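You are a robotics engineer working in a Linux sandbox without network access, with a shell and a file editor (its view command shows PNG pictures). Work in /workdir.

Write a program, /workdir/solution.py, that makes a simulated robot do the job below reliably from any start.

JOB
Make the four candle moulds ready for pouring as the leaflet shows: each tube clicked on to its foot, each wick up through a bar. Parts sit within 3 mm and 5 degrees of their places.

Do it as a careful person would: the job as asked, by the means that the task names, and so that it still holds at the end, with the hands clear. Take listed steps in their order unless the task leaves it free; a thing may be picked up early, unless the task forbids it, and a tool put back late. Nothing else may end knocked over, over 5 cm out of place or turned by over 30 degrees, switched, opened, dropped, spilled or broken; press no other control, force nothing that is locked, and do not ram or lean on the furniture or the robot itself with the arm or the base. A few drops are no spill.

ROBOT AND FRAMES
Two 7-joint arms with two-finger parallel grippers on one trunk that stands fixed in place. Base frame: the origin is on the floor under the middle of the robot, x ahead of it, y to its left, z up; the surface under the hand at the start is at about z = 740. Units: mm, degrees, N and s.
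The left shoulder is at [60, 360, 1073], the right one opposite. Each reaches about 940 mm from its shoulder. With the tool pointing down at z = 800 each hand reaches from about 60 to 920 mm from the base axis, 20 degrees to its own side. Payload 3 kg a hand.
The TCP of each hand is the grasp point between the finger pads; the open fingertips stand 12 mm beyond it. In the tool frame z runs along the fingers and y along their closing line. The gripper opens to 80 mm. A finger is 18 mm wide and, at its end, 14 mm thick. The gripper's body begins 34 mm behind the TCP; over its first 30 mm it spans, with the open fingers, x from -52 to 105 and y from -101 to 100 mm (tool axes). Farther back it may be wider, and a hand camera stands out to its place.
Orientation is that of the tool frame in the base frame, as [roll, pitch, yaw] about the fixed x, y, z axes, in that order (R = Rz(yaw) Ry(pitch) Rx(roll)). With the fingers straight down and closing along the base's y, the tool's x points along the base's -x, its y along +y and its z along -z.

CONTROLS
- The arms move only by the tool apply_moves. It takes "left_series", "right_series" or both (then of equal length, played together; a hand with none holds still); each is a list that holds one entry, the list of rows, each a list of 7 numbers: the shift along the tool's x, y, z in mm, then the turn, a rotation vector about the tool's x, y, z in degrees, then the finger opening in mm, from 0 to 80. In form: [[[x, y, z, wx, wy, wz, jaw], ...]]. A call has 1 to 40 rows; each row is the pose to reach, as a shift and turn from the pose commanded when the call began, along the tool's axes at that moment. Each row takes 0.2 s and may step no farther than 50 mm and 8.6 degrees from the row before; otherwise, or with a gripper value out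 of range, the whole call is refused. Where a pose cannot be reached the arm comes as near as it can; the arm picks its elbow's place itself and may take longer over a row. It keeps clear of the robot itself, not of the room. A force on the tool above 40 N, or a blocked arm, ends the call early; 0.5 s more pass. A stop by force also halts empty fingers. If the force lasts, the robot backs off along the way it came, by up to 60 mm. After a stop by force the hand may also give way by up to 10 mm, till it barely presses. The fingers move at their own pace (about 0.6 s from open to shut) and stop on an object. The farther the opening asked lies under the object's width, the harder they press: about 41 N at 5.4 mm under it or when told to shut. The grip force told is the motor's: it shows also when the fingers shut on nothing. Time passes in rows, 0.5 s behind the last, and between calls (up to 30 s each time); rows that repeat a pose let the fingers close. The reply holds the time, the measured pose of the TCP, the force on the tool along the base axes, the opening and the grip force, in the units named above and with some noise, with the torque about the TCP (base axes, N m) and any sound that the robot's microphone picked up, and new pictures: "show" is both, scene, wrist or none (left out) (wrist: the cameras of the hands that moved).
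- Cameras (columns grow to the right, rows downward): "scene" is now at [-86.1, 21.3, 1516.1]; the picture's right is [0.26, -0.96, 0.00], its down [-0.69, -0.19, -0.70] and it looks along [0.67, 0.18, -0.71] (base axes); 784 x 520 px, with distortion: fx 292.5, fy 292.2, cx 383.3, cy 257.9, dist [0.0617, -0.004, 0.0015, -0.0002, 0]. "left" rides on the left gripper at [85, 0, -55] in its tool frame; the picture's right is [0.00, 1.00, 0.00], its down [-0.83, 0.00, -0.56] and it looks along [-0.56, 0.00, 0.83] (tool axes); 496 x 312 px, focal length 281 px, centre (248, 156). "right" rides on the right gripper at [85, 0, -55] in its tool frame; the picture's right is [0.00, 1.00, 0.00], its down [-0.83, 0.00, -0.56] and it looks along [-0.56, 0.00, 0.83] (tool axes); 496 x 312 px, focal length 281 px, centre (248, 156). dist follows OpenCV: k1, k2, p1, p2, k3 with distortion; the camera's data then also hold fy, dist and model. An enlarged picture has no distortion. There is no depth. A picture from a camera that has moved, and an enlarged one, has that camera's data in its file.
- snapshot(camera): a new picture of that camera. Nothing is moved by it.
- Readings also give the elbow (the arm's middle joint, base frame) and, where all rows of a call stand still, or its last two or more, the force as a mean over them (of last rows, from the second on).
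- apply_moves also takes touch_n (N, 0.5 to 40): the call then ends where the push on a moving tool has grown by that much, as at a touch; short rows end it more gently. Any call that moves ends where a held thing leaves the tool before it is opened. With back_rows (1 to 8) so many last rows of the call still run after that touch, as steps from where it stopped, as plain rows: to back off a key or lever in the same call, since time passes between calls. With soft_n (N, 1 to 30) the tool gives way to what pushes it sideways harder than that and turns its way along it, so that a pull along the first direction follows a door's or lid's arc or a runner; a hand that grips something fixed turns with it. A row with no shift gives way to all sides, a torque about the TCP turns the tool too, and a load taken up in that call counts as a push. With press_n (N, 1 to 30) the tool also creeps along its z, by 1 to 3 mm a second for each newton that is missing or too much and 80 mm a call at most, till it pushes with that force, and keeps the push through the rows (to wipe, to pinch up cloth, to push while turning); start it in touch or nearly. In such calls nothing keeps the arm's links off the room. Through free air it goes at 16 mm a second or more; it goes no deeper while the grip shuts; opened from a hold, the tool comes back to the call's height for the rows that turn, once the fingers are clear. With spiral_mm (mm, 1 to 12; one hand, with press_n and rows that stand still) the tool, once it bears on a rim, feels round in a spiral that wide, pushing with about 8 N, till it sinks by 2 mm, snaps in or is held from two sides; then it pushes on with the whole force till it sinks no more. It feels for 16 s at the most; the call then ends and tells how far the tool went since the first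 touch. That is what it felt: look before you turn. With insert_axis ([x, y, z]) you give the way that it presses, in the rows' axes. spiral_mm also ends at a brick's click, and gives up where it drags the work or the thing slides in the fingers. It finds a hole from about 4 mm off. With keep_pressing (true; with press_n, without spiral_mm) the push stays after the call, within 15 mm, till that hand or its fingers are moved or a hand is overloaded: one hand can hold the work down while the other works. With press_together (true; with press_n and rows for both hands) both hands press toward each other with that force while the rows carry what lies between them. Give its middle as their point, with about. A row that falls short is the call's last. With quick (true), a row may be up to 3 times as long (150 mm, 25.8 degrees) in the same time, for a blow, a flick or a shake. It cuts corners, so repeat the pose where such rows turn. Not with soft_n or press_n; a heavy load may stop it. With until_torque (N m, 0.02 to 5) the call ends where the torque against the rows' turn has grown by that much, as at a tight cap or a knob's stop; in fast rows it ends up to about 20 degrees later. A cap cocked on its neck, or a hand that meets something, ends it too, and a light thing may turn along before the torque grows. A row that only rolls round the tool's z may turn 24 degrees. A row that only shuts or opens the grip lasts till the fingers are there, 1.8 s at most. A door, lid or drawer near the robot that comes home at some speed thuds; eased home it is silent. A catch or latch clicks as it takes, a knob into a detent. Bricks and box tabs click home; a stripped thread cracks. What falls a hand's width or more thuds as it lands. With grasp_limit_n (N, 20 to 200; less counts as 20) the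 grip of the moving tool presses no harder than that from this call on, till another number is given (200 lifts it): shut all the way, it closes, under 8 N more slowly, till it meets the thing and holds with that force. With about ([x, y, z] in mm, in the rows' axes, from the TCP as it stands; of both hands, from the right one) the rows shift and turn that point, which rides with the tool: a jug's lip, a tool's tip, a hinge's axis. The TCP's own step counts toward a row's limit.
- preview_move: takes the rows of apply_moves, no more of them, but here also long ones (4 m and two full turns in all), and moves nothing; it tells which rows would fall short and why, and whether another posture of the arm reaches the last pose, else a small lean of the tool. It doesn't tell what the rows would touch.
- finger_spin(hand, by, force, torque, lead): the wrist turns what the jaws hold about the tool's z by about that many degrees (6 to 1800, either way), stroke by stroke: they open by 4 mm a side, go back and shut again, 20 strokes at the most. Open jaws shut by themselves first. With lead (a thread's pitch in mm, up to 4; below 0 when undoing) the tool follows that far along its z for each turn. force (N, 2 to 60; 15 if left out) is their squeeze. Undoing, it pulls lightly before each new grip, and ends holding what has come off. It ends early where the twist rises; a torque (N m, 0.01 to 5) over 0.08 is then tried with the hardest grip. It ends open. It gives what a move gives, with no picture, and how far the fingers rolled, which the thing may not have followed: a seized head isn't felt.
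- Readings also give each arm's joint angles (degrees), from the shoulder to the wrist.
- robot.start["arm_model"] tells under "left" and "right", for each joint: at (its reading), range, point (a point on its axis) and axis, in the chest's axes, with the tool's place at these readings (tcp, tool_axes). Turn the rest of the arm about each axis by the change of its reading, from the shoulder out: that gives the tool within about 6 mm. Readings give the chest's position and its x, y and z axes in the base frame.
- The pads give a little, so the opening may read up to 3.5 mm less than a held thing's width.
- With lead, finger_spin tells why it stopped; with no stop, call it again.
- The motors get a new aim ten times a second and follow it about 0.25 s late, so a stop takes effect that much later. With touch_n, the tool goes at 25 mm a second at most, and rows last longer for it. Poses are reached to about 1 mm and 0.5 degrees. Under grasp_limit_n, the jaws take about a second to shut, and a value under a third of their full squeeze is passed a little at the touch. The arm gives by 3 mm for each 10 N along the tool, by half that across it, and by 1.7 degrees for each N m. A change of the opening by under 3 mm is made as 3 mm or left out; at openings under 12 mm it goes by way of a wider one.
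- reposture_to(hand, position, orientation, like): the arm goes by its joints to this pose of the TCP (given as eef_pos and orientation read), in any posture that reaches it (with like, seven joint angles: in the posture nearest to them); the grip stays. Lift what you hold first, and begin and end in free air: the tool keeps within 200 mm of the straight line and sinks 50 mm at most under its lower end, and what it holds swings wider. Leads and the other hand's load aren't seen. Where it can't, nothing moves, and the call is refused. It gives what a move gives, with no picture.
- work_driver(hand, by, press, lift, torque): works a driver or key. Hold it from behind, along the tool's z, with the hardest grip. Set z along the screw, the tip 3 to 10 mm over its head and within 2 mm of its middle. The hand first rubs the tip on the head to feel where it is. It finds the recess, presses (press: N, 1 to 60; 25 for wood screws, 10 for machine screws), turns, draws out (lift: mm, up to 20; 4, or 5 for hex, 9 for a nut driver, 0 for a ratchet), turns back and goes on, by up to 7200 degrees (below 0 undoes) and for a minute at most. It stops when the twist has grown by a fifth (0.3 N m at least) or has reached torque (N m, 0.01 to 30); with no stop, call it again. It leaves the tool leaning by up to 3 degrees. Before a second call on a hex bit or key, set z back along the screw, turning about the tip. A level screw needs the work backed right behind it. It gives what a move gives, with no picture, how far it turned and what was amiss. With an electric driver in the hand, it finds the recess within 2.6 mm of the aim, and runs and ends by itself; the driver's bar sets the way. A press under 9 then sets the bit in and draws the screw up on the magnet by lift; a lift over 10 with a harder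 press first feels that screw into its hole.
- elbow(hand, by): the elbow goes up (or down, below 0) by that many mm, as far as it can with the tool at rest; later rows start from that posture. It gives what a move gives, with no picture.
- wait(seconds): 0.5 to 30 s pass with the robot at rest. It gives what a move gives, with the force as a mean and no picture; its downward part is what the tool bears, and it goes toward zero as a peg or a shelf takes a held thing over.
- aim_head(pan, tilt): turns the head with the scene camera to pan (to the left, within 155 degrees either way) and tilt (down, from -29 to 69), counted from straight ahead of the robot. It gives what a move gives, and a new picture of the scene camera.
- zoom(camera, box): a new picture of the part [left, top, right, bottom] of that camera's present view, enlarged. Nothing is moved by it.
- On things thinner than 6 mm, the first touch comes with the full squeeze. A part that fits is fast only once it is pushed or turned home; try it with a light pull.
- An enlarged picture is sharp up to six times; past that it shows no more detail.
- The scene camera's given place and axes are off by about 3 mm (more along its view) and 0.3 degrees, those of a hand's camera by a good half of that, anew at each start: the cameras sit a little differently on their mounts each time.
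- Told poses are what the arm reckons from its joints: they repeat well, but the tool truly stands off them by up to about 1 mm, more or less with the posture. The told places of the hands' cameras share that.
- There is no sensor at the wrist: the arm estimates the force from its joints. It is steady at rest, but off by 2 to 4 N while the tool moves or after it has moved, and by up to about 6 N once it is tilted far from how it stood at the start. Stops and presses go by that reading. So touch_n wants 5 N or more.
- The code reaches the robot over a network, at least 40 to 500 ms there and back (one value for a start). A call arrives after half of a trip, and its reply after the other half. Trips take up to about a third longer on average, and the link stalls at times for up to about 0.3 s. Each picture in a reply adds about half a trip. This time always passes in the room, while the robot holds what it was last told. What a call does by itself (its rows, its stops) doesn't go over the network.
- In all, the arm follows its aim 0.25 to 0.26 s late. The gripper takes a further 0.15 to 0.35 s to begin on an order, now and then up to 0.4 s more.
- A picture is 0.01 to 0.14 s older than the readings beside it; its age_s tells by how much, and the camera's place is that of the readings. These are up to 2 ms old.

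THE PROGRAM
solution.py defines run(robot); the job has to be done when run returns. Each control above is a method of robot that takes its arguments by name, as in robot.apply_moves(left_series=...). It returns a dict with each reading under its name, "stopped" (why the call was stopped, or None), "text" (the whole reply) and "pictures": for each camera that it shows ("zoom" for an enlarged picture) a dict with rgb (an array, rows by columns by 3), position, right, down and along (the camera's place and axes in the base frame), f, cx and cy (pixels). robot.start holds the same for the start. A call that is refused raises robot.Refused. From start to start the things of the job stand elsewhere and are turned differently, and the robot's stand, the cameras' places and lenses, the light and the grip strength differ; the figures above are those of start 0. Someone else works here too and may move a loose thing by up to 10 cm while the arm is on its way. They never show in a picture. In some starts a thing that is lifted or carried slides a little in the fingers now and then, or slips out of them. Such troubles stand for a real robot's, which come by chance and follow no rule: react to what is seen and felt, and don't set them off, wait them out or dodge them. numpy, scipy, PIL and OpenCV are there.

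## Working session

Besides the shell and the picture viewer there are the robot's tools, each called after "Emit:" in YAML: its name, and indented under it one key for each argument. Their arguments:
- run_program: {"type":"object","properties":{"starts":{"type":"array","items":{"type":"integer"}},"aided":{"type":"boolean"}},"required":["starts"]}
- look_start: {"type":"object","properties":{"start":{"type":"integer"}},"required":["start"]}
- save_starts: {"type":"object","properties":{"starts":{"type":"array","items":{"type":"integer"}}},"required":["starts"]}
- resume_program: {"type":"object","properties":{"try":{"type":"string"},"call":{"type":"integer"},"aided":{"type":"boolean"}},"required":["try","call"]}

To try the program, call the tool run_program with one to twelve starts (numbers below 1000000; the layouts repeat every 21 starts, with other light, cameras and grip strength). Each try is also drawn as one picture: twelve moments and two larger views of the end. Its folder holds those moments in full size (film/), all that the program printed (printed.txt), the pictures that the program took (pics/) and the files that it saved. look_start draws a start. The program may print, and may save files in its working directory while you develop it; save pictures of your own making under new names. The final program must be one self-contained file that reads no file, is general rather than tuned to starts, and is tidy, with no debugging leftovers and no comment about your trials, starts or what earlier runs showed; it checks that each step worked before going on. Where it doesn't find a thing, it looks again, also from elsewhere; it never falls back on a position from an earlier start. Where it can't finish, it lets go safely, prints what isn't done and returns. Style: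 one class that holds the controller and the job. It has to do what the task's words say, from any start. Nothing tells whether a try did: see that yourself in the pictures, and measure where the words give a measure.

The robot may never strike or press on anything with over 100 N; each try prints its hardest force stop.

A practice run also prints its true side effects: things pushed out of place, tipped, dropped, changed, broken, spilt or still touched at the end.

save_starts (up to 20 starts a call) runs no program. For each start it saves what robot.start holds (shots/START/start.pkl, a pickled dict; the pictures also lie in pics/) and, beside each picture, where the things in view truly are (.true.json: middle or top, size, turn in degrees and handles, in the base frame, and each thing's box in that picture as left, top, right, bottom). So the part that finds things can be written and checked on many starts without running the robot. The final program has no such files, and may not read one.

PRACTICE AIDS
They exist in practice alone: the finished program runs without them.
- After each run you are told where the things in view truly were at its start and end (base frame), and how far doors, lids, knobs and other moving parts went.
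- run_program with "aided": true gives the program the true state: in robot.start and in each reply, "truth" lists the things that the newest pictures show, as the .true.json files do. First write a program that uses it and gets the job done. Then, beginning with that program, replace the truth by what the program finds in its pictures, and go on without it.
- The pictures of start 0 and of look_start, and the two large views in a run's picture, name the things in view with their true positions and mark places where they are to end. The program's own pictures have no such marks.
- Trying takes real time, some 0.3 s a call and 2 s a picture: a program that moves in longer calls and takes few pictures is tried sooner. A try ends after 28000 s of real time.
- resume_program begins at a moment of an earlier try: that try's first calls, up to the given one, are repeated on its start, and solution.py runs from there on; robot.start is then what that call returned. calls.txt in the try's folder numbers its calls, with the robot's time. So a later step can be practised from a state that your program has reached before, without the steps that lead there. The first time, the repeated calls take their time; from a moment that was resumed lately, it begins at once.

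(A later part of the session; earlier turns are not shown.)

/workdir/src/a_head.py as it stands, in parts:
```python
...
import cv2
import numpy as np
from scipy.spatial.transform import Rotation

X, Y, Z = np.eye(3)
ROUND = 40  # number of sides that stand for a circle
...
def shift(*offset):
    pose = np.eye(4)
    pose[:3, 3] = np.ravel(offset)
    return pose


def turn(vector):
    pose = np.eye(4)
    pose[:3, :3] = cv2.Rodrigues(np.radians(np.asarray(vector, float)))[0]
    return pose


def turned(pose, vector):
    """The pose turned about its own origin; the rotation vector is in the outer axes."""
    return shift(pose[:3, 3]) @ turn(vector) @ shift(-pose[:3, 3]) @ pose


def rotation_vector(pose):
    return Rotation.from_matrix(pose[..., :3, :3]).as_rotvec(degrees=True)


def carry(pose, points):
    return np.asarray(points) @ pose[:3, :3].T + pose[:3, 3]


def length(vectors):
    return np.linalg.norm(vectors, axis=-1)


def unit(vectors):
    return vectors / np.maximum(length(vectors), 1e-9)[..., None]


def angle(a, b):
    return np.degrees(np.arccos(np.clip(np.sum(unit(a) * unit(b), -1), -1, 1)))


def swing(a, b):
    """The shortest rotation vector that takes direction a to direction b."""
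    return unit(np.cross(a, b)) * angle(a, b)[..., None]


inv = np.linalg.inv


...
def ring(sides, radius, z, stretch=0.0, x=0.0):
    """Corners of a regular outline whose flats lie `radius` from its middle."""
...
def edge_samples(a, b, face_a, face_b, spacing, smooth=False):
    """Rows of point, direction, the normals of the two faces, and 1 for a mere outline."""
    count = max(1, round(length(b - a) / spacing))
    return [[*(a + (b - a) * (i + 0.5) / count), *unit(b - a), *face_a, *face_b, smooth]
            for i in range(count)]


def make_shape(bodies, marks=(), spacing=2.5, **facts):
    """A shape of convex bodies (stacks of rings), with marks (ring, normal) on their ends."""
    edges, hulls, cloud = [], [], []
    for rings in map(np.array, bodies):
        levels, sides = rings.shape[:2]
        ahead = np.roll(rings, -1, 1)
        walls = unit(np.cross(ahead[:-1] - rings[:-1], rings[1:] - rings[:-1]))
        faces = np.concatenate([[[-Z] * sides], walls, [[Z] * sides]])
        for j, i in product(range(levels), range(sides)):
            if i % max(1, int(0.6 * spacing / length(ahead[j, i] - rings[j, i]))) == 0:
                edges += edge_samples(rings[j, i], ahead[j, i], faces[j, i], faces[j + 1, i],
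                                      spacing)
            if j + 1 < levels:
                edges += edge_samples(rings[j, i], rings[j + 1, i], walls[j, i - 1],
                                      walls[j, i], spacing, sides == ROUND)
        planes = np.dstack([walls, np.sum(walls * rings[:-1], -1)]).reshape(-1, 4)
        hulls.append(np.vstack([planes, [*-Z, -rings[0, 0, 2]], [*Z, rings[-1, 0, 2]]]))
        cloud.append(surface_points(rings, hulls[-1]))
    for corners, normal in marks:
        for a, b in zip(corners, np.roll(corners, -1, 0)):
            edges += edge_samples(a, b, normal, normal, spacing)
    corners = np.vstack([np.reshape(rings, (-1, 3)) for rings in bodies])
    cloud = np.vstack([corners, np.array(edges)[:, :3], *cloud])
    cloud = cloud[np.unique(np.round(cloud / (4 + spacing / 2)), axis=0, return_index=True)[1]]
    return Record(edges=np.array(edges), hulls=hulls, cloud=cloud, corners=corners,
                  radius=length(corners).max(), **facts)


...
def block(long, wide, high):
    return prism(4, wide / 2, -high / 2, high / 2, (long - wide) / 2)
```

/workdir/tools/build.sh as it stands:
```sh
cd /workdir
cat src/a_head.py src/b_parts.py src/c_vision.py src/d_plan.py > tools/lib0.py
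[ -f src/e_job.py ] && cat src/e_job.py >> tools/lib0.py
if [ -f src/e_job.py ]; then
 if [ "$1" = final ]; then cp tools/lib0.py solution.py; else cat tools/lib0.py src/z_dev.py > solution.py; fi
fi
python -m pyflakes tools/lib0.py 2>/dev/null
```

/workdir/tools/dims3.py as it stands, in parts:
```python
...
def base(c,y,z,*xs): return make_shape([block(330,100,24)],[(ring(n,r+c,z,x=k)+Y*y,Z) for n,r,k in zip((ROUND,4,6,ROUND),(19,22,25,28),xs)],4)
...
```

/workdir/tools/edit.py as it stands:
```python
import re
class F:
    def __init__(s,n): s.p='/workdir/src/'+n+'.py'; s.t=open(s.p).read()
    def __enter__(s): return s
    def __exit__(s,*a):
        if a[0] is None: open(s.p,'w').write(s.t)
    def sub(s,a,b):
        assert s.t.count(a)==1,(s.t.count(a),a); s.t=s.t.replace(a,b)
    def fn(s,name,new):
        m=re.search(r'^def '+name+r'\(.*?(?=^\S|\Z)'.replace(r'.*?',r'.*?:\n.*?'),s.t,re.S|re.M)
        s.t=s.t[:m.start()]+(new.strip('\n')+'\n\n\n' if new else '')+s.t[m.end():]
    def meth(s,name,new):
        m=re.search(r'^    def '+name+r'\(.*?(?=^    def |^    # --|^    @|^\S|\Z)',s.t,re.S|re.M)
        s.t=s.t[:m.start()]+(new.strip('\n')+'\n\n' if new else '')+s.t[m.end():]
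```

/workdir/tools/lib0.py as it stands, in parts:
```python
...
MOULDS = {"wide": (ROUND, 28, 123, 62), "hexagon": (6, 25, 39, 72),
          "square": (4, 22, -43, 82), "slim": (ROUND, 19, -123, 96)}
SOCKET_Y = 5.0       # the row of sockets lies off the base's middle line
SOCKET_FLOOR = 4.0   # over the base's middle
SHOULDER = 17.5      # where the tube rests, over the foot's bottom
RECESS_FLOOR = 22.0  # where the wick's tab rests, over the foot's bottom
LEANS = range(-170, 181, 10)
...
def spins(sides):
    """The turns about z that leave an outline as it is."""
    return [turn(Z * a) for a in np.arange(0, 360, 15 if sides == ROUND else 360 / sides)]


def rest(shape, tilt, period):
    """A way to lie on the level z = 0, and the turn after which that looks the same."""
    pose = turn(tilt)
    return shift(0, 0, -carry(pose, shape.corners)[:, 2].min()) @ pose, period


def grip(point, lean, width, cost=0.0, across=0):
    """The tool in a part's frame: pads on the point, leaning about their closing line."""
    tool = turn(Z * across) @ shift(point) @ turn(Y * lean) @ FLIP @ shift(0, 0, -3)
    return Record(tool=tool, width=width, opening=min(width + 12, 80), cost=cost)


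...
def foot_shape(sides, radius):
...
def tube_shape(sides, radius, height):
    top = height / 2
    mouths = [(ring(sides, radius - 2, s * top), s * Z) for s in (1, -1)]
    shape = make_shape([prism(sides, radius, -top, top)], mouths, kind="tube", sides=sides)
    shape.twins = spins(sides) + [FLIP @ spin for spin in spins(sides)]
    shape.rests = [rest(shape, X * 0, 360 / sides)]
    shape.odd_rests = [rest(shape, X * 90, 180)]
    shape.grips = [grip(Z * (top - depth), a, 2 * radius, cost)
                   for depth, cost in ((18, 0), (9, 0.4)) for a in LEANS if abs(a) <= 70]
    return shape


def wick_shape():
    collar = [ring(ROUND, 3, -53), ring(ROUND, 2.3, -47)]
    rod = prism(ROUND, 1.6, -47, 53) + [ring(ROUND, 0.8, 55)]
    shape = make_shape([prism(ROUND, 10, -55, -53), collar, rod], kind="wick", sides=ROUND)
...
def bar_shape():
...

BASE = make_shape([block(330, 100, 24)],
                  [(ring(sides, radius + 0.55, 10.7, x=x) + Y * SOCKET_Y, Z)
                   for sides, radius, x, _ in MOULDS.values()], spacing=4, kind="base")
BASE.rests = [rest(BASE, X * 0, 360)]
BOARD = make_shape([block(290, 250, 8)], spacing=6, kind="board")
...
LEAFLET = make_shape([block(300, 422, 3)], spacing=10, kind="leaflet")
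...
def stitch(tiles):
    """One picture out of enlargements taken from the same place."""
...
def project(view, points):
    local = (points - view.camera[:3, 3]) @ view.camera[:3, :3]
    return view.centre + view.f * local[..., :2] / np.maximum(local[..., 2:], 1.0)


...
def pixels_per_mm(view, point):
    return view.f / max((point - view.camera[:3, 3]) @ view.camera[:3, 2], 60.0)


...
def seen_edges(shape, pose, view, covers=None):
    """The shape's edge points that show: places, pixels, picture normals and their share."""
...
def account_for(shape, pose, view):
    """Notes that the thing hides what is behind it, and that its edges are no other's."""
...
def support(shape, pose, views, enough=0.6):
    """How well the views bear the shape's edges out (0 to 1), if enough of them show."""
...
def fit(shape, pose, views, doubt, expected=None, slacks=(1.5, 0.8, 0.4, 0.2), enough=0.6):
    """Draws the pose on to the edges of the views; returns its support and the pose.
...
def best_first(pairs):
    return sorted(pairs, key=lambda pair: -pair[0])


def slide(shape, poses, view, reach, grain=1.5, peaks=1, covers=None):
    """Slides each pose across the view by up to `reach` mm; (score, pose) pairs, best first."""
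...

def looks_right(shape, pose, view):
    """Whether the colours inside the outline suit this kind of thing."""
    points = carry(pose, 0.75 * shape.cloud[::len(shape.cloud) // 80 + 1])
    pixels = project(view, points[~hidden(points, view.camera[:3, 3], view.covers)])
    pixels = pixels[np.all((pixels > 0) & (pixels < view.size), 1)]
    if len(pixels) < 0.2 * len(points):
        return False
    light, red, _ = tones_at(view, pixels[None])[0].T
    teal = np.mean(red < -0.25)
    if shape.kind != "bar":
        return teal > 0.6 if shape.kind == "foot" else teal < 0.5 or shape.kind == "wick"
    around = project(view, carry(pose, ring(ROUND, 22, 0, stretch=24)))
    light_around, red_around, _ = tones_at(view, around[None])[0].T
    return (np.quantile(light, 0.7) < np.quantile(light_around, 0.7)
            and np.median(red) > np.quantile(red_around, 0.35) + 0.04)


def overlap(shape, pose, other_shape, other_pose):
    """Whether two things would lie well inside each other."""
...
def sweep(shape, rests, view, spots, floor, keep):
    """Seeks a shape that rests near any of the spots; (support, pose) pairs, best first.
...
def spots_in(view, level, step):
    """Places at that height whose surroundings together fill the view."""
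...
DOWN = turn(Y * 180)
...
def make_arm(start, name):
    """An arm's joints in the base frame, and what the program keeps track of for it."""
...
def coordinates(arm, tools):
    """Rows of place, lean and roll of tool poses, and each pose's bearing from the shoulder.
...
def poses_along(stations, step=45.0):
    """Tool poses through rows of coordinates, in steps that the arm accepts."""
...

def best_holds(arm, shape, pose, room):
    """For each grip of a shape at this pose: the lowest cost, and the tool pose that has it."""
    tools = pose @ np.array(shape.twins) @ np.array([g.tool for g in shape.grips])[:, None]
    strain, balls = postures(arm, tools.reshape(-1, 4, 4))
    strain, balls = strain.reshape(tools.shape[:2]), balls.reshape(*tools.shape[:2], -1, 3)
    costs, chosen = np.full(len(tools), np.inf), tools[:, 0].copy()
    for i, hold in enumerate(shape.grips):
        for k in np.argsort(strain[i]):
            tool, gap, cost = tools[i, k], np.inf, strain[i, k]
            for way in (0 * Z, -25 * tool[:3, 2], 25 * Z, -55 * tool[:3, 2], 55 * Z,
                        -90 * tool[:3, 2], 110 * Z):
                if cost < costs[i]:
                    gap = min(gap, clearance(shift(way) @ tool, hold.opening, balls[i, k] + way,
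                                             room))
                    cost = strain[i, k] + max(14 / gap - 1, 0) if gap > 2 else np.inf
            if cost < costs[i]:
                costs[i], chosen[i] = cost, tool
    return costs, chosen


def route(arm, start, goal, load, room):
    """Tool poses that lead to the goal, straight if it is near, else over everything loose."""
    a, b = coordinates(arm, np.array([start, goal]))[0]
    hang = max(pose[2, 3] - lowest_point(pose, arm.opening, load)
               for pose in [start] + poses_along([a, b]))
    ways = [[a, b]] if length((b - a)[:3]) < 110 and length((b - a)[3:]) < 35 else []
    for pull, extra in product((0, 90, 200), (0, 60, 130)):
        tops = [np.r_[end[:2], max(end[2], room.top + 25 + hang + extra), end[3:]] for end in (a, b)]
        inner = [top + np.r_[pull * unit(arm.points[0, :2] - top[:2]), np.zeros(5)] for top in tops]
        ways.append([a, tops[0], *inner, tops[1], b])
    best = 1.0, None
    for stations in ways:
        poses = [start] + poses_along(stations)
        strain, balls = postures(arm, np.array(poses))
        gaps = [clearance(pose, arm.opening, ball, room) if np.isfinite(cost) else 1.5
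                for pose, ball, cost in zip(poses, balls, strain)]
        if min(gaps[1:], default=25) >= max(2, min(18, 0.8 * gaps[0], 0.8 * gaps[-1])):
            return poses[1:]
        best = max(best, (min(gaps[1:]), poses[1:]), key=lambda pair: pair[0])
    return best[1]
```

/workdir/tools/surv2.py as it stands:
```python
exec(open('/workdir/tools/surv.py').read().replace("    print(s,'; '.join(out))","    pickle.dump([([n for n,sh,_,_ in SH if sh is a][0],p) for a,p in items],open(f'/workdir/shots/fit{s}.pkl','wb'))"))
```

View /workdir/pics/m.png

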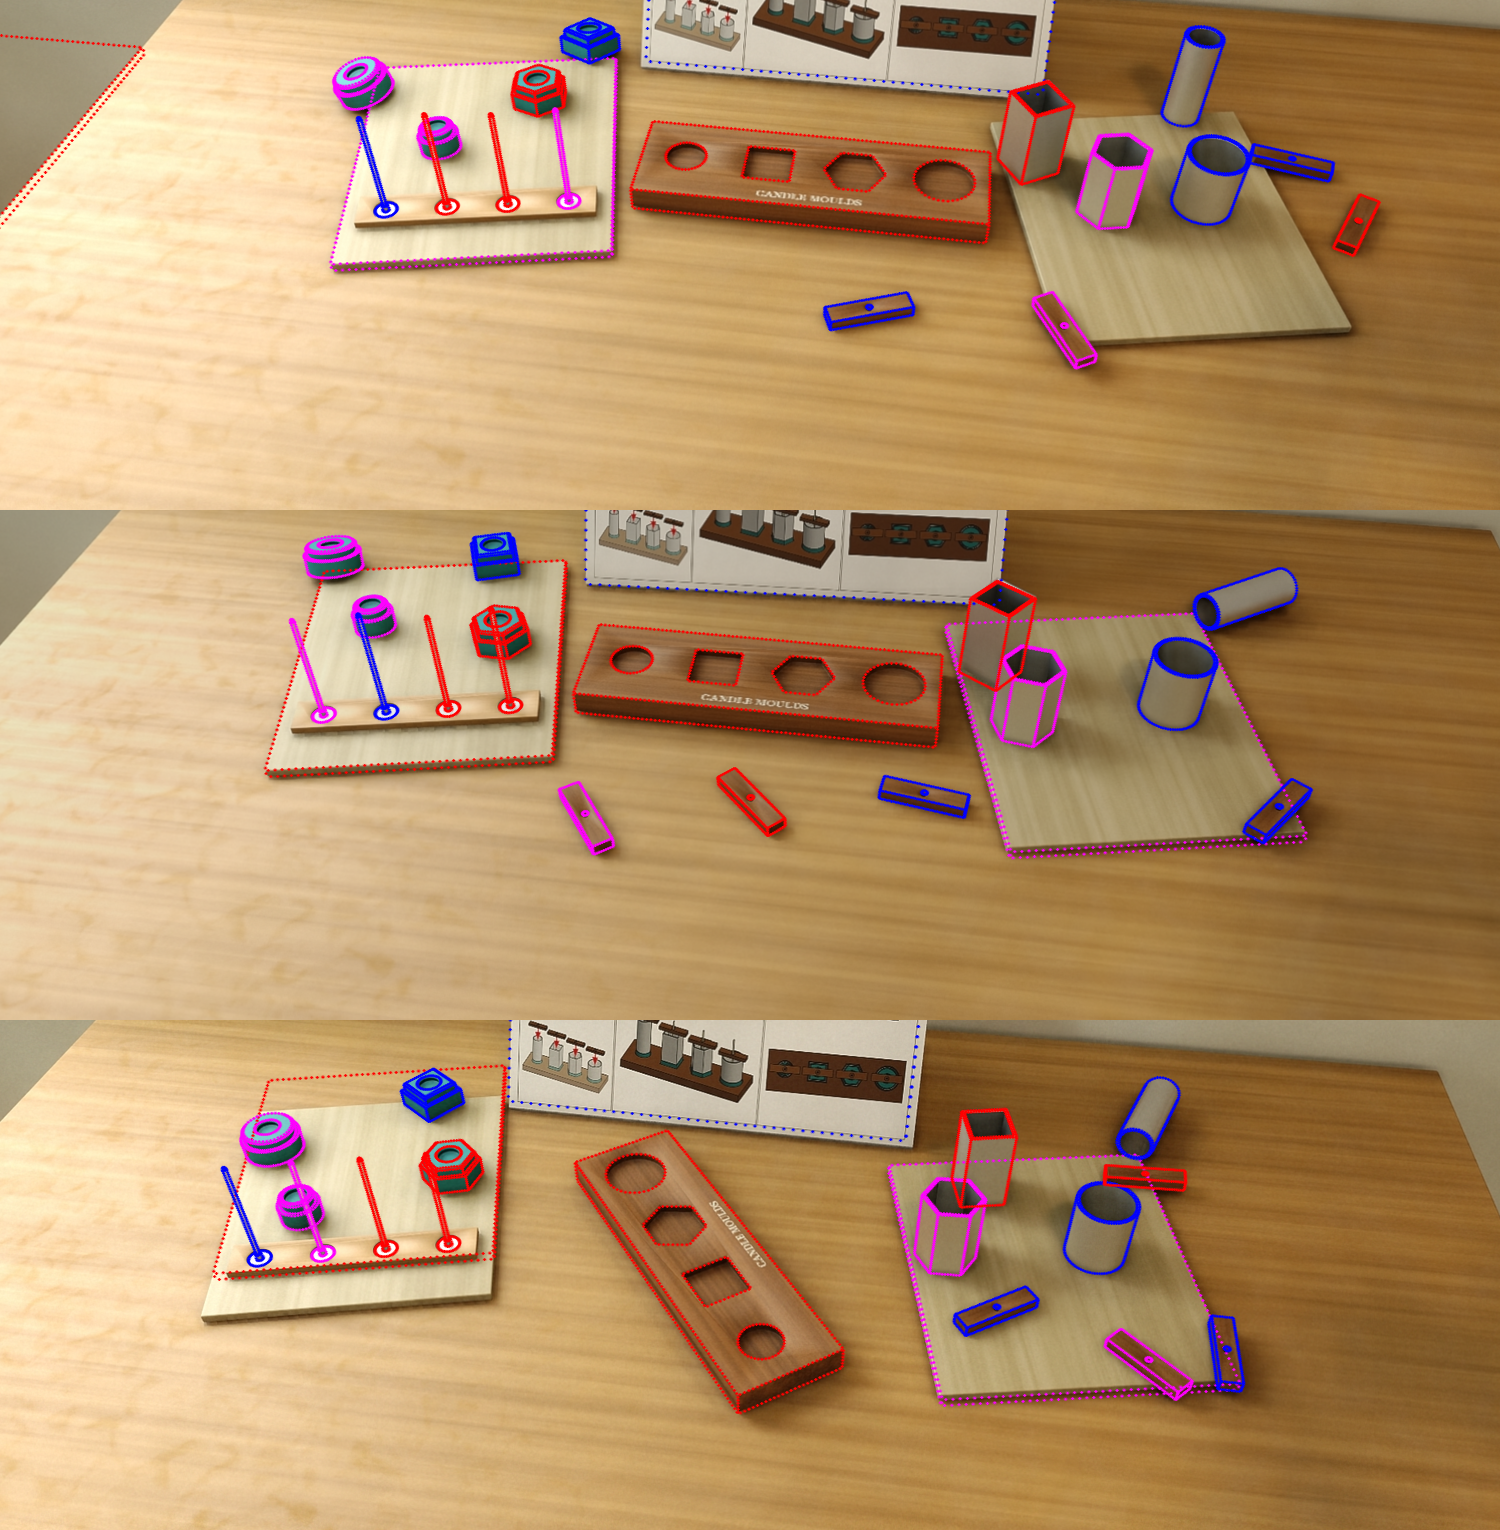

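```bash
cd /workdir && cat > src/e_job.py <<'EOF'

# ---------------------------------------------------------------------------- the job

PARKED = {"left": shift(250, 780, 1050) @ turn(Z * 60) @ DOWN,
          "right": shift(380, -600, 1050) @ turn(Z * -40) @ DOWN}
SEEN = 0.42      # the least support for a thing to count as seen
MAX_TRIES = 6    # for each part


class MouldAssembler:
    """Controls the robot and does the job. A step that goes wrong raises RuntimeError."""

    def __init__(self, robot):
        self.robot, self.state = robot, dict(robot.start)
        self.arms = [make_arm(robot.start, name) for name in ("left", "right")]
        self.table, self.head_offset = 740.0, np.zeros(3)
        self.seats = make_seats()
        shapes = [BASE, LEAFLET, BOARD, BOARD] + sorted(
            (seat.shape for seat in self.seats), key=lambda shape: shape.kind != "tube")
        self.things = [Record(shape=shape, pose=None, seat=None) for shape in shapes]
        self.base, self.leaflet = self.things[:2]
        self.mistaken = []  # shapes and places that a closer look did not bear out

    # ------------------------------------------------------------------------ moving

    def tool(self, arm):
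        pose = shift(self.state[f"{arm.name}_eef_pos"])
        pose[:3, :3] = Rotation.from_euler("xyz", self.state[f"{arm.name}_orientation"],
                                           degrees=True).as_matrix()
        return pose

    def gap(self, arm):
        return self.state[f"{arm.name}_finger_gap"]

    def play(self, arm, poses, **options):
        """Runs the tool through the poses; returns why it was stopped, if it was."""
        while poses:
            steps = inv(self.tool(arm)) @ np.array(poses[:40])
            rows = np.column_stack([steps[:, :3, 3], rotation_vector(steps),
                                    np.full(len(steps), arm.opening)])
            rows = rows[np.cumprod(length(rows[:, 3:6]) < 150) > 0]
            self.state.update(self.robot.apply_moves(**{f"{arm.name}_series": [rows.tolist()]},
                                                     **options))
            if self.state["stopped"]:
                return self.state["stopped"]
            poses = poses[len(rows):]
            if poses and any(np.greater(apart(self.tool(arm), poses[0]), (49, 8.5))):
                return "the arm fell short"
        return None

    def line(self, arm, goal, step=25.0, **options):
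        stations = coordinates(arm, np.array([self.tool(arm), goal]))[0]
        return self.play(arm, poses_along(stations, step), **options)

    def go(self, arm, goal, step=25.0):
        """A straight move that has to arrive."""
        self.check_arrival(arm, goal, self.line(arm, goal, step))

    def travel(self, arm, goal):
        """Goes to the goal clear of everything known, with the other arm out of the way."""
        if goal is not PARKED[arm.name]:
            self.park([other for other in self.arms if other is not arm])
        load = carry(arm.held, arm.load.shape.corners) if arm.load else [12 * Z]
        poses = route(arm, self.tool(arm), goal, load, self.room(arm.load))
        if poses is None:
            raise RuntimeError(f"the {arm.name} arm has no clear way")
        self.check_arrival(arm, goal, self.play(arm, poses))

    def check_arrival(self, arm, goal, stopped):
        if stopped or max(apart(self.tool(arm), goal)) > 4:
            raise RuntimeError(f"the {arm.name} arm did not arrive ({stopped or 'out of reach'})")

    def park(self, arms):
        for arm in arms:
            if max(apart(self.tool(arm), PARKED[arm.name])) > 10:
                self.travel(arm, PARKED[arm.name])

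    def set_fingers(self, arm, opening):
        arm.opening = float(opening)
        self.play(arm, [self.tool(arm)] * 2)

    def known(self, but=None):
        return [thing for thing in self.things if thing.pose is not None and thing is not but]

    def room(self, but):
        """What an arm has to keep clear of."""
        things = self.known(but)
        clouds = [carry(thing.pose, thing.shape.cloud) for thing in things]
        wall = 1090.0
        if self.leaflet.pose is not None:
            wall = carry(self.leaflet.pose, LEAFLET.corners)[:, 0].max() + 60
        top = max([cloud[:, 2].max() for cloud, thing in zip(clouds, things)
                   if thing is not self.leaflet] + [self.table + 122])
        return Record(points=np.vstack(clouds + [np.zeros((0, 3))]), table=self.table, top=top,
                      wall=np.r_[-X, -wall])

    # ------------------------------------------------------------------------ seeing

    def enlarged(self, camera, box):
        return self.robot.zoom(camera=camera, box=[int(v) for v in box])["pictures"]["zoom"]

    def calibrate(self, arm):
        """Finds how the hand's camera sits on its mount, from the look of the open fingers."""
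        arm.eye = make_view(self.robot.start["pictures"][arm.name])
        arm.eye.camera = inv(self.tool(arm)) @ arm.eye.camera
        if self.gap(arm) < 79:
            self.set_fingers(arm, 80)
        views = [make_view(self.enlarged(arm.name, (left, 220, left + 146, 312)))
                 for left in (30, 320)]
        for view in views:
            view.camera, view.faint = arm.eye.camera, 0.04
        starts = [slide(FINGER_EDGES, [shift(-0.8 * k, 0, 0.6 * k)], view, 4, 0.3)[0][1]
                  for k in (-2, 0, 2) for view in views]
        score, pose = best_first(fit(FINGER_EDGES, start, views, (2, 2, 2, 0.05, 0.05, 0.05),
                                     np.eye(4), (0.8, 0.4, 0.2, 0.1)) for start in starts)[0]
        if score > 0.55:
            arm.lens = inv(arm.eye.camera) @ inv(pose) @ arm.eye.camera

    def fingers(self, arm):
        return [(FINGER, self.tool(arm) @ shift(0, side * (self.gap(arm) / 2 + 7.5), -10))
                for side in (1, -1)]

    def close_up(self, arm, points, margin):
        """An enlarged picture of the hand's camera that takes in the points."""
        local = carry(inv(self.tool(arm)), points)
        border = margin * pixels_per_mm(arm.eye, local.mean(0))
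        pixels, size = project(arm.eye, local), arm.eye.size
        low, high = np.clip([pixels.min(0) - border, pixels.max(0) + border], 0, size)
        span = size * max(*(high - low) / size, 1 / 5)
        corner = np.clip((low + high - span) / 2, 0, size - span)
        view = make_view(self.enlarged(arm.name, [*corner, *corner + span]), arm.lens)
        view.fingers = self.fingers(arm)
        return view

    def focus(self, view, thing):
        """Lets all other things hide this one in the view."""
        view.covers = view.fingers + [(other.shape, other.pose) for other in self.known(thing)
                                      if other.shape is not BOARD]
        return view

    def mosaic(self, camera, low, high, size, columns):
        """Enlargements of a part of a camera's picture, joined."""
        span = size * (high[0] - low[0] + 10 * (columns - 1)) / columns / size[0]
        low = np.minimum(low, size - span)
        rows = int(np.ceil((high[1] - low[1] - 10) / (span[1] - 10)))
        lefts, tops = (np.linspace(low[i], max(high[i] - span[i], low[i]), count)
                       for i, count in enumerate((columns, rows)))
        return stitch([self.enlarged(camera, (*corner, *corner + span))
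                       for corner in product(lefts, tops)])

    def head_view(self, pan=8):
        self.park(self.arms)
        whole = make_view(self.robot.aim_head(pan=pan, tilt=45)["pictures"]["scene"])
        area = list(product((310, 1050), (-560, 900), (self.table, self.table + 200)))
        pixels = project(whole, carry(turn(Z * (pan - 8)), area))
        low, high = np.clip([pixels.min(0), pixels.max(0)], 0, whole.size)
        view = make_view(self.mosaic("scene", low, high, whole.size, 3))
        view.camera[:3, 3] += self.head_offset
        return view

    def hover_over(self, place):
        """Holds the nearer hand's camera high over a place, looking down; returns its arm."""
        arm = min(self.arms, key=lambda a: length(place[:2] - a.points[0, :2]))
        away = np.r_[place[:2] - arm.points[0, :2], 0]
        camera = shift(*arm.points[0, :2], self.table + 320) @ shift(
            unit(away) * np.clip(length(away), 450, 830))
        camera[:3, :3] = np.column_stack([np.cross(unit(away), Z), -unit(away), -Z])
        arm.opening = 80.0
        self.travel(arm, camera @ inv(arm.eye.camera))
        return arm

    def view_from_above(self, place):
        arm = self.hover_over(place)
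        picture = self.mosaic(arm.name, np.zeros(2), arm.eye.size - (0, 6), arm.eye.size, 2)
        return make_view(picture, arm.lens, self.fingers(arm))

    def floor(self, place):
        """The height of what a thing at this place would lie on."""
        heights = [self.table]
        for thing in self.known(self.leaflet):
            extent = thing.shape.corners.max(0)
            if thing.shape.radius > 100 and all(abs(carry(inv(thing.pose), place))[:2] < extent[:2]):
                heights.append(self.table + 2 * extent[2])
        return max(heights)

    def take_stock(self, view, things):
        """Finds those of the things in the view whose place is unknown or has changed."""
        hands = list(view.covers)
        for thing in self.known():
            view.covers = hands + [(t.shape, t.pose) for t in self.known(thing)
                                   if t.shape is not BOARD]
            if thing.shape.kind not in ("board", "leaflet") and is_gone(thing.shape, thing.pose, view):
                self.forget(thing)
        view.covers = hands
        for thing in self.known():
            account_for(thing.shape, thing.pose, view)
        for usual, shape in product((True, False), {id(t.shape): t.shape for t in things}.values()):
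            missing = [thing for thing in things if thing.shape is shape and thing.pose is None]
            rests, large = shape.rests if usual else shape.odd_rests, shape.radius > 100
            if not (missing and rests):
                continue
            spots = spots_in(view, self.table + rests[0][0][2, 3], 200 if large else 100)
            floor = (lambda place: self.table) if large else self.floor
            for score, pose in sweep(shape, rests, view, spots, floor, 6 + 4 * len(missing)):
                if missing and score > SEEN and self.is_free(shape, pose):
                    self.note(missing.pop(0), pose)
                    account_for(shape, pose, view)

    def is_free(self, shape, pose):
        """Whether a thing could be at this pose, for all that is known."""
        return not any(overlap(shape, pose, thing.shape, thing.pose) for thing in self.known()
                       if (thing.shape is BOARD) == (shape is BOARD)) and not any(
            other is shape and length(pose[:3, 3] - place) < 25 for other, place in self.mistaken)

    def note(self, thing, pose):
        """Sets a thing's pose; what sits in the base goes along with it."""
        thing.pose = pose
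        if thing.seat:
            thing.seated = inv(self.base.pose) @ pose
        for part in self.things if thing is self.base else ():
            if part.seat:
                part.pose = pose @ part.seated

    def forget(self, thing):
        thing.pose = thing.seat = None
        for part in self.things if thing is self.base else ():
            if part.seat:
                part.pose = None

    def first_survey(self):
        """Finds the base, measures it and the table from close by, then finds the rest."""
        for pan in (8, 40, -25):
            view = self.head_view(pan)
            self.take_stock(view, [self.base, self.leaflet])
            if self.base.pose is not None:
                break
        else:
            raise RuntimeError("the base is not in sight")
        from_afar = self.base.pose[:3, 3]
        above = self.view_from_above(from_afar)
        score, pose = track(BASE, self.base.pose, above, 110, (10, 10, 10, 0.05, 0.05, 3))
        if score > SEEN and length(pose[:3, 3] - from_afar) < 25:
            self.base.pose, self.table = level(BASE, pose), pose[2, 3] - 12
            self.head_offset = pose[:3, 3] - from_afar
        view.camera[:3, 3] += self.head_offset
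        view.covers, view.taken[:], self.leaflet.pose = [], 0, None
        self.take_stock(view, self.things)

    def loose(self, shape):
        return [thing for thing in self.known() if thing.shape is shape and not thing.seat]

    def search(self, shape):
        """Looks for a loose part of this shape with the head, then from above with the hands."""
        self.take_stock(self.head_view(), self.things)
        for place in ((820, -200), (820, 130), (820, 500), (520, 620), (520, 130), (520, -330),
                      (760, -620)):
            if self.loose(shape):
                return
            self.take_stock(self.view_from_above(np.array(place)), self.things)
        if not self.loose(shape):
            self.mistaken = []
            raise RuntimeError("it is nowhere to be seen")

    # ------------------------------------------------------------------------ handling

    def free_spots(self, thing):
        """Places on the bare table, well clear of everything, those between the arms first."""
        points = self.room(thing).points[::3, :2]
        spots = [np.array(spot) for spot in product(range(400, 660, 40), range(-400, 440, 40))]
        rated = best_first((min(length(points - spot).min(), 120) - length(spot - (520, 0)) / 8, spot)
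                           for spot in spots)
        chosen = []
        for _, spot in rated:
            if len(chosen) < 3 and all(length(spot - other) > 100 for other in chosen):
                chosen.append(spot)
        return [shift(*spot, self.table) for spot in chosen]

    def plan(self, thing, seat):
        """The next move of a thing: to its seat, or to a spot from where it can get there."""
        shape, room = thing.shape, self.room(thing)

        def holds(pose, grips=shape.grips):
            return [best_holds(arm, shape, grips, pose, room) for arm in self.arms]

        here, there = holds(thing.pose), holds(self.base.pose @ seat.pose)
        move = cheapest(self.arms, shape.grips, here, there)
        move.seat = seat
        for spot in self.free_spots(thing) if move.cost > 4.5 else ():
            for yaw in (0, 45, 90)[:1 if shape.sides == ROUND else 3]:
                between = holds(spot @ turn(Z * yaw) @ shape.rests[0][0])
                relay = cheapest(self.arms, shape.grips, here, between)
                relay.cost += cheapest(self.arms, shape.grips, between, there).cost + 2.5
                move = min(move, relay, key=lambda option: option.cost)
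            if np.isfinite(move.cost):
                break
        if not np.isfinite(move.cost):
            raise RuntimeError("no grip reaches it")
        return move

    def approach(self, thing, seat):
        """Looks at a thing from ever closer until two pictures agree; returns the move for it."""
        views = []
        for _ in range(5):
            move, expected = self.plan(thing, seat), thing.pose
            arm = move.arm
            arm.opening = move.grip.opening
            self.travel(arm, move.pick @ shift(0, 0, -45 if views else -95))
            view = self.close_up(arm, carry(expected, thing.shape.corners), 8 if views else 22)
            self.focus(view, thing)
            if views:
                pose = settle(thing.shape, expected, [views[-1], view])[1]
                if support(thing.shape, pose, [view]) > SEEN and max(apart(pose, expected)) < 4:
                    thing.pose, move.pick = pose, pose @ inv(expected) @ move.pick
                    return move
            score, pose = identify(thing.shape, expected, view)
            if score > SEEN:
                thing.pose, views = pose, [view]
                continue
            self.forget(thing)
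            self.take_stock(self.view_from_above(expected[:3, 3]), [thing])
            if thing.pose is None:
                self.mistaken.append((thing.shape, expected[:3, 3]))
                raise RuntimeError("it is not where it was seen")
            views = []
        raise RuntimeError("the pictures of it do not agree")

    def pick(self, thing, move):
        arm, above = move.arm, self.tool(move.arm)
        self.go(arm, move.pick @ shift(0, 0, -32))
        self.line(arm, move.pick, 4, touch_n=12)
        if apart(self.tool(arm), move.pick)[0] > 3.5:
            self.line(arm, above)
            raise RuntimeError("something is in the way of the fingers")
        self.set_fingers(arm, 0)
        if not move.grip.least < self.gap(arm) < move.grip.width + 2.5:
            self.set_fingers(arm, move.grip.opening)
            self.line(arm, above)
            raise RuntimeError("the fingers did not close on it")
        arm.load, arm.grip, arm.held = thing, move.grip, inv(self.tool(arm)) @ thing.pose
        arm.held[1, 3] = (inv(move.pick) @ thing.pose)[1, 3]
        self.go(arm, shift(12 * Z) @ self.tool(arm), 4)

    def release(self, arm):
        """Opens the fingers a little and lifts them off the thing."""
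        thing, arm.load = arm.load, None
        thing.pose = self.tool(arm) @ arm.held
        self.set_fingers(arm, arm.grip.opening)
        self.go(arm, shift(60 * Z) @ self.tool(arm), 12)

    def sight(self, arm, goal):
        """Measures the held part anew, and the base; returns the picture."""
        thing, tool = arm.load, self.tool(arm)
        thing.pose = tool @ arm.held
        corners = thing.shape.corners
        seated = carry(goal, corners)
        seated = seated[seated[:, 2] < seated[:, 2].min() + 5]
        view = self.close_up(arm, np.vstack([carry(thing.pose, corners), seated]), 15)
        score, held = in_hand(thing.shape, arm.held, tool, self.focus(view, thing))
        if score < SEEN * 0.8:
            raise RuntimeError("it does not sit in the fingers as it should")
        arm.held, thing.pose = held, tool @ held
        return view

    def seat(self, arm, seat, goal):
        """Lines the held part up over its seat and puts it in."""
        thing, local = arm.load, inv(self.base.pose) @ goal
        self.travel(arm, shift(seat.entry * Z + 30 * Z) @ goal @ inv(arm.held))
        for height in (seat.lead + 6, None):
            view = self.sight(arm, goal)
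            score, pose = track(BASE, self.base.pose, self.focus(view, self.base), 6,
                                (2, 2, 0.5, 0.01, 0.01, 0.3))
            if score > SEEN:
                self.note(self.base, level(BASE, pose))
            goal = self.base.pose @ local
            if height:
                self.go(arm, shift(height * Z) @ goal @ inv(arm.held), 15)
        tool = goal @ inv(arm.held)
        self.go(arm, shift((seat.lead + 3) * Z) @ tool)
        self.line(arm, shift(-seat.push / 3 * Z - 4 * Z) @ tool, 1.5, touch_n=seat.push)
        self.release(arm)
        view = self.close_up(arm, carry(goal, thing.shape.corners), 10)
        score, pose = fit(thing.shape, goal, [self.focus(view, thing)], (2, 2, 2, 3, 3, 3))
        thing.seat = seat
        self.note(thing, goal)

    def set_down(self, arm, goal):
        """Puts the held thing on the table."""
        self.travel(arm, shift(20 * Z) @ goal @ inv(arm.held))
        self.sight(arm, goal)
        self.go(arm, shift(8 * Z) @ goal @ inv(arm.held))
        self.line(arm, shift(-2 * Z) @ goal @ inv(arm.held), 1.5, touch_n=6)
        self.release(arm)

    # ------------------------------------------------------------------------ the job

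    def fill(self, seat):
        """Brings a part to the seat, by way of the table where it needs another grip."""
        if not self.loose(seat.shape):
            self.search(seat.shape)
        place = (self.base.pose @ seat.pose)[:3, 3]
        thing = min(self.loose(seat.shape), key=lambda t: length(t.pose[:3, 3] - place))
        for _ in range(4):
            move = self.approach(thing, seat)
            goal = move.place @ inv(move.pick) @ thing.pose
            self.pick(thing, move)
            if move.seat:
                return self.seat(move.arm, seat, goal)
            self.set_down(move.arm, goal)
        raise RuntimeError("no grip takes it to its place")

    def run(self):
        for arm in self.arms:
            self.calibrate(arm)
        self.first_survey()
        for seat in self.seats:
            try:
                self.fill(seat)
            except RuntimeError as trouble:
                print(f"{seat.name}: {trouble}")
                if any(arm.load for arm in self.arms):
                    return
        self.park(self.arms)


def run(robot):
    MouldAssembler(robot).run()
EOF
python - <<'EOF'
import sys; sys.path.insert(0,'/workdir/tools')
from edit import F
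with F('a_head') as f:
    f.sub("inv = np.linalg.inv\n",'''def apart(a, b):
    """The distance and the angle between two poses."""
    return length(a[:3, 3] - b[:3, 3]), length(rotation_vector(a @ inv(b)))
''')
    f.sub("import numpy as np\n","import numpy as np\nfrom numpy.linalg import inv\n")
    f.sub("radius=length(corners).max(), **facts)","radius=length(corners).max(), odd_rests=[], **facts)")
with F('b_parts') as f:
    f.sub("opening=min(width + 12, 80), cost=cost)","opening=min(width + 12, 80), cost=cost,\n                  least=max(width - 4.5, 0.4))")
    f.sub('''for a in LEANS if abs(a) <= 70]
    return shape


def wick''','''for a in LEANS if abs(a) <= 70]
    if sides == 6:
        shape.grips += [grip(Z * (top - 14), a, 2.31 * radius, 1, 30) for a in (-50, -40, 40, 50)]
    return shape


def wick''')
    f.sub("BASE = make_shape(",'''def make_seats():
    """The parts' places on the base, in the order of the leaflet.

    entry: the height from which a part comes down; lead: the part of that way on which it is
    guided; push: the force that brings it home.
    """
    wick, bar, steps = wick_shape(), bar_shape(), []
    for name, (sides, radius, x, height) in MOULDS.items():
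        wick_top = RECESS_FLOOR + 110 - SHOULDER
        parts = ((foot_shape(sides, radius), 13.5, 8, 8, 7),
                 (wick, RECESS_FLOOR + 55, 5, 5, 6),
                 (tube_shape(sides, radius - 1, height), SHOULDER + height / 2, wick_top, 10, 28),
                 (bar, SHOULDER + height + 5, wick_top - height, wick_top - height, 6))
        steps.append([Record(name=f"{shape.kind} of the {name} mould", shape=shape, tries=0,
                             pose=shift(x, SOCKET_Y, SOCKET_FLOOR + z), entry=entry, lead=lead,
                             push=push) for shape, z, entry, lead, push in parts])
    return [seat for step in zip(*steps) for seat in step]


def finger_edges():
    """Edges of the open fingers that their hand's camera sees, in the tool's axes."""
    lines = np.array([[(8.8, 49.6, -4), (8.8, 49.6, 7)], [(8.8, 54.5, -4), (8.8, 54.5, 7)],
                      [(8.8, 41, 9.58), (8.8, 53, 9.58)], [(7, 48.42, -5.8), (-7, 48.42, -5.8)],
                      [(-8.5, 41, -5.8), (-8.5, 47, -5.8)]])
    return Record(hulls=[], edges=np.vstack([edge_samples(*line * (1, side, 1), X, X, 0.5)
                                             for line in lines for side in (1, -1)]))


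FINGER_EDGES = finger_edges()
FINGER = make_shape([block(20, 17, 46)])
BASE = make_shape(''')
    f.sub("BASE.rests = [rest(BASE, X * 0, 360)]","BASE.rests, BASE.twins = [rest(BASE, X * 0, 360)], spins(1)")
with F('c_vision') as f:
    f.sub("def looks_right(",'''def track(shape, pose, view, reach, doubt):
    """Finds a thing again near its pose, however little of it shows; support and pose."""
    starts = [pose] + [start for _, start in slide(shape, [pose], view, reach)]
    return best_first(fit(shape, start, [view], doubt, pose if reach < 20 else start,
                          (3, 1.5, 0.8, 0.4, 0.2)[2 * (reach < 20):], 0.05) for start in starts)[0]


def is_gone(shape, pose, view):
    """Whether a thing should show at this pose but doesn't."""
    return (seen_edges(shape, pose, view)[3] > 0.6
            and track(shape, pose, view, 8, (5, 5, 2, 2, 2, 2))[0] < 0.3)


def level(shape, pose):
    """The pose without its tilt, if it nearly stands or lies flat."""
    up = pose[:3, 2]
    if abs(up[2]) > np.cos(np.radians(3.5)):
        return turned(pose, swing(up, Z * np.sign(up[2])))
    if abs(up[2]) < np.sin(np.radians(2.5)) and shape.kind == "tube":
        return turned(pose, swing(up, up * (1, 1, 0)))
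    return pose


def settle(shape, pose, views):
    """The fine fit of a loose thing; support and pose."""
    score, pose = fit(shape, pose, views, (4, 4, 4, 6, 6, 6), slacks=(0.8, 0.4, 0.2))
    flat = level(shape, pose)
    if flat is pose:
        return score, pose
    return fit(shape, flat, views, (4, 4, 4, 0.01, 0.01, 6), slacks=(0.4, 0.2))


def identify(shape, pose, view):
    """Finds a loose thing in a close view, given its rough pose; support and pose."""
    flat = turned(pose, swing(pose[:3, 2], Z * np.sign(pose[2, 2]))) if abs(pose[2, 2]) > 0.6 else pose
    guesses = [pose, flat] + [turned(flat, Z * a) for a in (-16, -8, 8, 16)]
    guesses += [turned(flat, tilt) for tilt in ring(6, 10, 0)]
    if shape.kind == "bar":
        guesses += [flat @ turn(X * a) for a in (-40, -25, 25, 40, 90)]
    guesses += [shift(Z * dz) @ guess for dz in (-8, 8) for guess in guesses[:2]]
    fits = [fit(shape, start, [view], (6, 6, 6, 10, 10, 10), slacks=(2.5, 1.5, 0.8, 0.4))
            for _, start in slide(shape, guesses, view, 30)[:5]]
    fits = best_first(pair for pair in fits if looks_right(shape, pair[1], view))
    return settle(shape, fits[0][1], [view]) if fits else (0.0, pose)


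def in_hand(shape, held, tool, view):
    """Finds a thing between the pads, along which it may have slid; support and pose in the tool."""
    back = inv(tool)
    view = Record(**{**vars(view), "camera": back @ view.camera,
                     "covers": [(cover, back @ pose) for cover, pose in view.covers]})
    doubt = (3, 0.3, 3, 0.3, 5, 0.3)
    still = fit(shape, held, [view], doubt, slacks=(0.8, 0.4, 0.2), enough=0.15)
    slid = [fit(shape, shift(0, 0, dz) @ turn(Y * a) @ held, [view], doubt,
                slacks=(3, 1.5, 0.8, 0.4, 0.2), enough=0.15) for dz in (0, 5) for a in (-8, 0, 8)]
    best = best_first(slid)[0]
    return best if best[0] > still[0] + 0.04 else still


def looks_right(''')
with F('d_plan') as f:
    f.sub("def best_holds(arm, shape, pose, room):","def best_holds(arm, shape, grips, pose, room):")
    f.sub("for g in shape.grips]","for g in grips]")
    f.sub("enumerate(shape.grips)","enumerate(grips)")
    f.sub("def route(",'''def cheapest(arms, grips, first, second):
    """The best move between two places, given each arm's best holds at both."""
    costs = np.array([a[0] + b[0] + [g.cost for g in grips] for a, b in zip(first, second)])
    side, index = np.unravel_index(costs.argmin(), costs.shape)
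    return Record(cost=costs.min(), arm=arms[side], grip=grips[index], seat=None,
                  pick=first[side][1][index], place=second[side][1][index])


def route(''')
EOF
cat > src/z_dev.py <<'EOF'


# ==== DEV ====
import sys, time, pickle, os, traceback
np.set_printoptions(precision=1, suppress=True, linewidth=200)
_D=Record(n=0,truth=[],job=None,calls=0)
def _p(pose):
    return '%s tilt%.1f yaw%.1f'%(pose[:3,3].round(1),angle(pose[:3,2],Z),np.degrees(np.arctan2(pose[1,0],pose[0,0])))
def _d(a,b): return 'd%s r%s'%((a[:3,3]-b[:3,3]).round(1),rotation_vector(a@inv(b)).round(1))
def _truth(shape,pose):
    c=[t for t in _D.truth if t['name'].split()[-1]==getattr(shape,'kind','')]
    if not c: return ''
    t=min(c,key=lambda t:length(t['centre']-pose[:3,3]))
    return ' TRUE err%s yaw%.0f tilt%.0f'%((pose[:3,3]-t['centre']).round(1),t['yaw'],t['tilt'])
_mv=make_view
def make_view(picture,*a,**k):
    v=_mv(picture,*a,**k); v.rgb=picture['rgb']; v.call=_D.calls; return v
def _draw(tag,view,items):
    _D.n+=1; sc=2 if view.size[0]<600 else 1
    im=cv2.resize(view.rgb,None,fx=sc,fy=sc,interpolation=cv2.INTER_CUBIC)
    for k,(sh,pose) in enumerate(items):
        for p in seen_edges(sh,pose,view,None if len(items)<3 else [])[1]: cv2.circle(im,tuple(np.round(((p+.5)*sc-.5)*16).astype(int).tolist()),8+8*sc,[(255,0,0),(0,0,255),(255,0,255)][k%3],-1,cv2.LINE_AA,4)
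    cv2.imwrite('o/%03d.jpg'%_D.n,im[...,::-1]); return '#%03d'%_D.n
def _sid(sh):
    return -1 if sh is FINGER else [i for i,t in enumerate(_D.job.things) if t.shape is sh][0]
def _pack(a):
    if isinstance(a,Record) and hasattr(a,'tones'): return dict(view=1,rgb=cv2.imencode('.png',a.rgb)[1],camera=a.camera,f=a.f,centre=a.centre,covers=[(_sid(s),p) for s,p in a.covers])
    if isinstance(a,Record) and hasattr(a,'edges'): return dict(shape=_sid(a))
    if isinstance(a,list): return [_pack(x) for x in a]
    return a
def _wrap(name):
    f=globals()[name]
    def g(shape,pose,*a,**k):
        r=f(shape,pose,*a,**k)
        if 'self' in sys._getframe(1).f_locals and hasattr(shape,'kind'):
            v=[x for x in a if isinstance(x,(Record,list))][0]; v=v[-1] if isinstance(v,list) else v
            P=a[0]@r[1] if name=='in_hand' else r[1]
            print('   ',name,shape.kind,'%.2f'%r[0],_p(P),_d(r[1],pose),_truth(shape,P),_draw(name,v,[(shape,P)]))
            pickle.dump((name,_pack([shape,pose,*a]),k,r),open('o/%03d.pkl'%_D.n,'wb'))
        return r
    globals()[name]=g
for _n in ('track','settle','identify','in_hand','fit'): _wrap(_n)
class _Robot:
    def __init__(s,r): s.r=r; s.start=r.start; s.Refused=r.Refused
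    def __getattr__(s,n):
        def call(**k):
            r=getattr(s.r,n)(**k); _D.calls+=1
            if r.get('truth') and r.get('pictures'): _D.truth=r['truth']
            return r
        return call
class Dev(MouldAssembler):
    def play(s,arm,poses,**o):
        r=super().play(arm,poses,**o)
        if not poses: return r
        snd=[l for l in s.state['text'].split('\n') if 'sound' in l or 'heard' in l]
        if r or o or snd or max(apart(s.tool(arm),poses[-1]))>1 or (len(poses)==2 and poses[0] is poses[1]):
            print('    c%d'%_D.calls,arm.name[0],len(poses),o or '','at',s.tool(arm)[:3,3],_d(s.tool(arm),poses[-1]),'F',s.state[arm.name+'_force'],'gap',s.gap(arm),'part z%.1f'%(s.tool(arm)@arm.held)[2,3] if arm.load else '',r or '',snd or '')
        return r
    def plan(s,thing,seat):
        t=time.process_time(); m=super().plan(thing,seat)
        c=coordinates(m.arm,np.array([m.pick,m.place]))[0]
        print('  plan',m.arm.name,'cost%.1f'%m.cost,'direct' if m.seat else 'RELAY','w%.0f'%m.grip.width,'pick',c[0].round(),'place',c[1].round(),'%.1fs'%(time.process_time()-t))
        return m
    def fill(s,seat):
        print('==',seat.name,'t%.0f call %d cpu%.0f'%(s.state['t'],_D.calls,time.process_time())); return super().fill(seat)
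    def take_stock(s,view,things,*a,**k):
        old=[t.pose for t in s.things]; r=super().take_stock(view,things,*a,**k)
        print('  stock c%d'%_D.calls,_draw('stock',view,[(t.shape,t.pose) for t in s.known()]),'; '.join(t.shape.kind+(' LOST' if t.pose is None else str(t.pose[:3,3].round().astype(int))+'t%.0f'%angle(t.pose[:3,2],Z)) for t,o in zip(s.things,old) if t.pose is not o))
        return r
def run(robot):
    os.makedirs('o',exist_ok=True); out=sys.stdout; sys.stdout=open('log.txt','w',buffering=1)
    try:
        _D.job=j=Dev(_Robot(robot))
        if os.path.exists('/workdir/src/exp.py'): exec(open('/workdir/src/exp.py').read(),globals()); experiment(j)
        else: j.run()
        print('END t%.0f calls %d cpu %.0f'%(j.state['t'],_D.calls,time.process_time()))
    except Exception: traceback.print_exc(file=sys.stdout)
    sys.stdout=out
EOF
bash tools/build.sh; python -c "import solution"
```

```text
(no output)
```

Emit:
run_program:
  starts: [9]
  aided: true

```text
start 9: the program ran to its end; ended at 47 s after 29 calls; force stops 0; side effects: moulds wide foot is still touched; picture: runs/007_start9/film.png
truly, at the start (base frame, mm): mould base middle [715.0, 130.0, 752.0], turned -90.0 degrees; slim mould foot middle [688.0, 446.0, 761.0], turned -162.0 degrees; tabbed wick middle [617.0, 517.0, 806.0], turned -78.0 degrees; wick bar middle [584.0, 72.0, 745.0], turned 127.0 degrees; square mould foot middle [610.0, 312.0, 761.0], turned -33.0 degrees; tabbed wick middle [629.0, 462.0, 806.0], turned -78.0 degrees; wick bar middle [494.0, 8.0, 745.0], turned 100.0 degrees; hexagon mould foot middle [775.0, 348.0, 761.0], turned 3.0 degrees; tabbed wick middle [640.0, 407.0, 806.0], turned -78.0 degrees; wick bar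 middle [678.0, -261.0, 753.0], turned 108.0 degrees; wide mould foot middle [504.0, 550.0, 753.0], turned -7.0 degrees; tabbed wick middle [652.0, 352.0, 806.0], turned -78.0 degrees; wick bar middle [461.0, -219.0, 745.0], turned 124.0 degrees; slim mould tube middle [839.0, -222.0, 796.0], turned 120.0 degrees; square mould tube middle [804.0, -125.0, 789.0], turned -78.0 degrees; hexagon mould tube middle [715.0, -144.0, 784.0], turned -78.0 degrees
truly, at the end (base frame, mm): mould base middle [715.0, 130.0, 752.0], turned -90.0 degrees; slim mould foot middle [688.0, 446.0, 761.0], turned -162.0 degrees; tabbed wick middle [617.0, 517.0, 806.0], turned -78.0 degrees; wick bar middle [584.0, 72.0, 745.0], turned 127.0 degrees; square mould foot middle [610.0, 312.0, 761.0], turned -33.0 degrees; tabbed wick middle [629.0, 462.0, 806.0], turned -78.0 degrees; wick bar middle [494.0, 8.0, 745.0], turned 100.0 degrees; hexagon mould foot middle [775.0, 348.0, 761.0], turned 3.0 degrees; tabbed wick middle [640.0, 407.0, 806.0], turned -78.0 degrees; wick bar middle [678.0, -261.0, 753.0], turned 108.0 degrees; wide mould foot middle [715.0, 23.0, 898.0], turned -63.0 degrees; tabbed wick middle [652.0, 352.0, 806.0], turned -78.0 degrees; wick bar middle [461.0, -219.0, 745.0], turned 124.0 degrees; slim mould tube middle [839.0, -222.0, 796.0], turned 120.0 degrees; square mould tube middle [804.0, -125.0, 789.0], turned -78.0 degrees; hexagon mould tube middle [715.0, -144.0, 784.0], turned -78.0 degrees
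```

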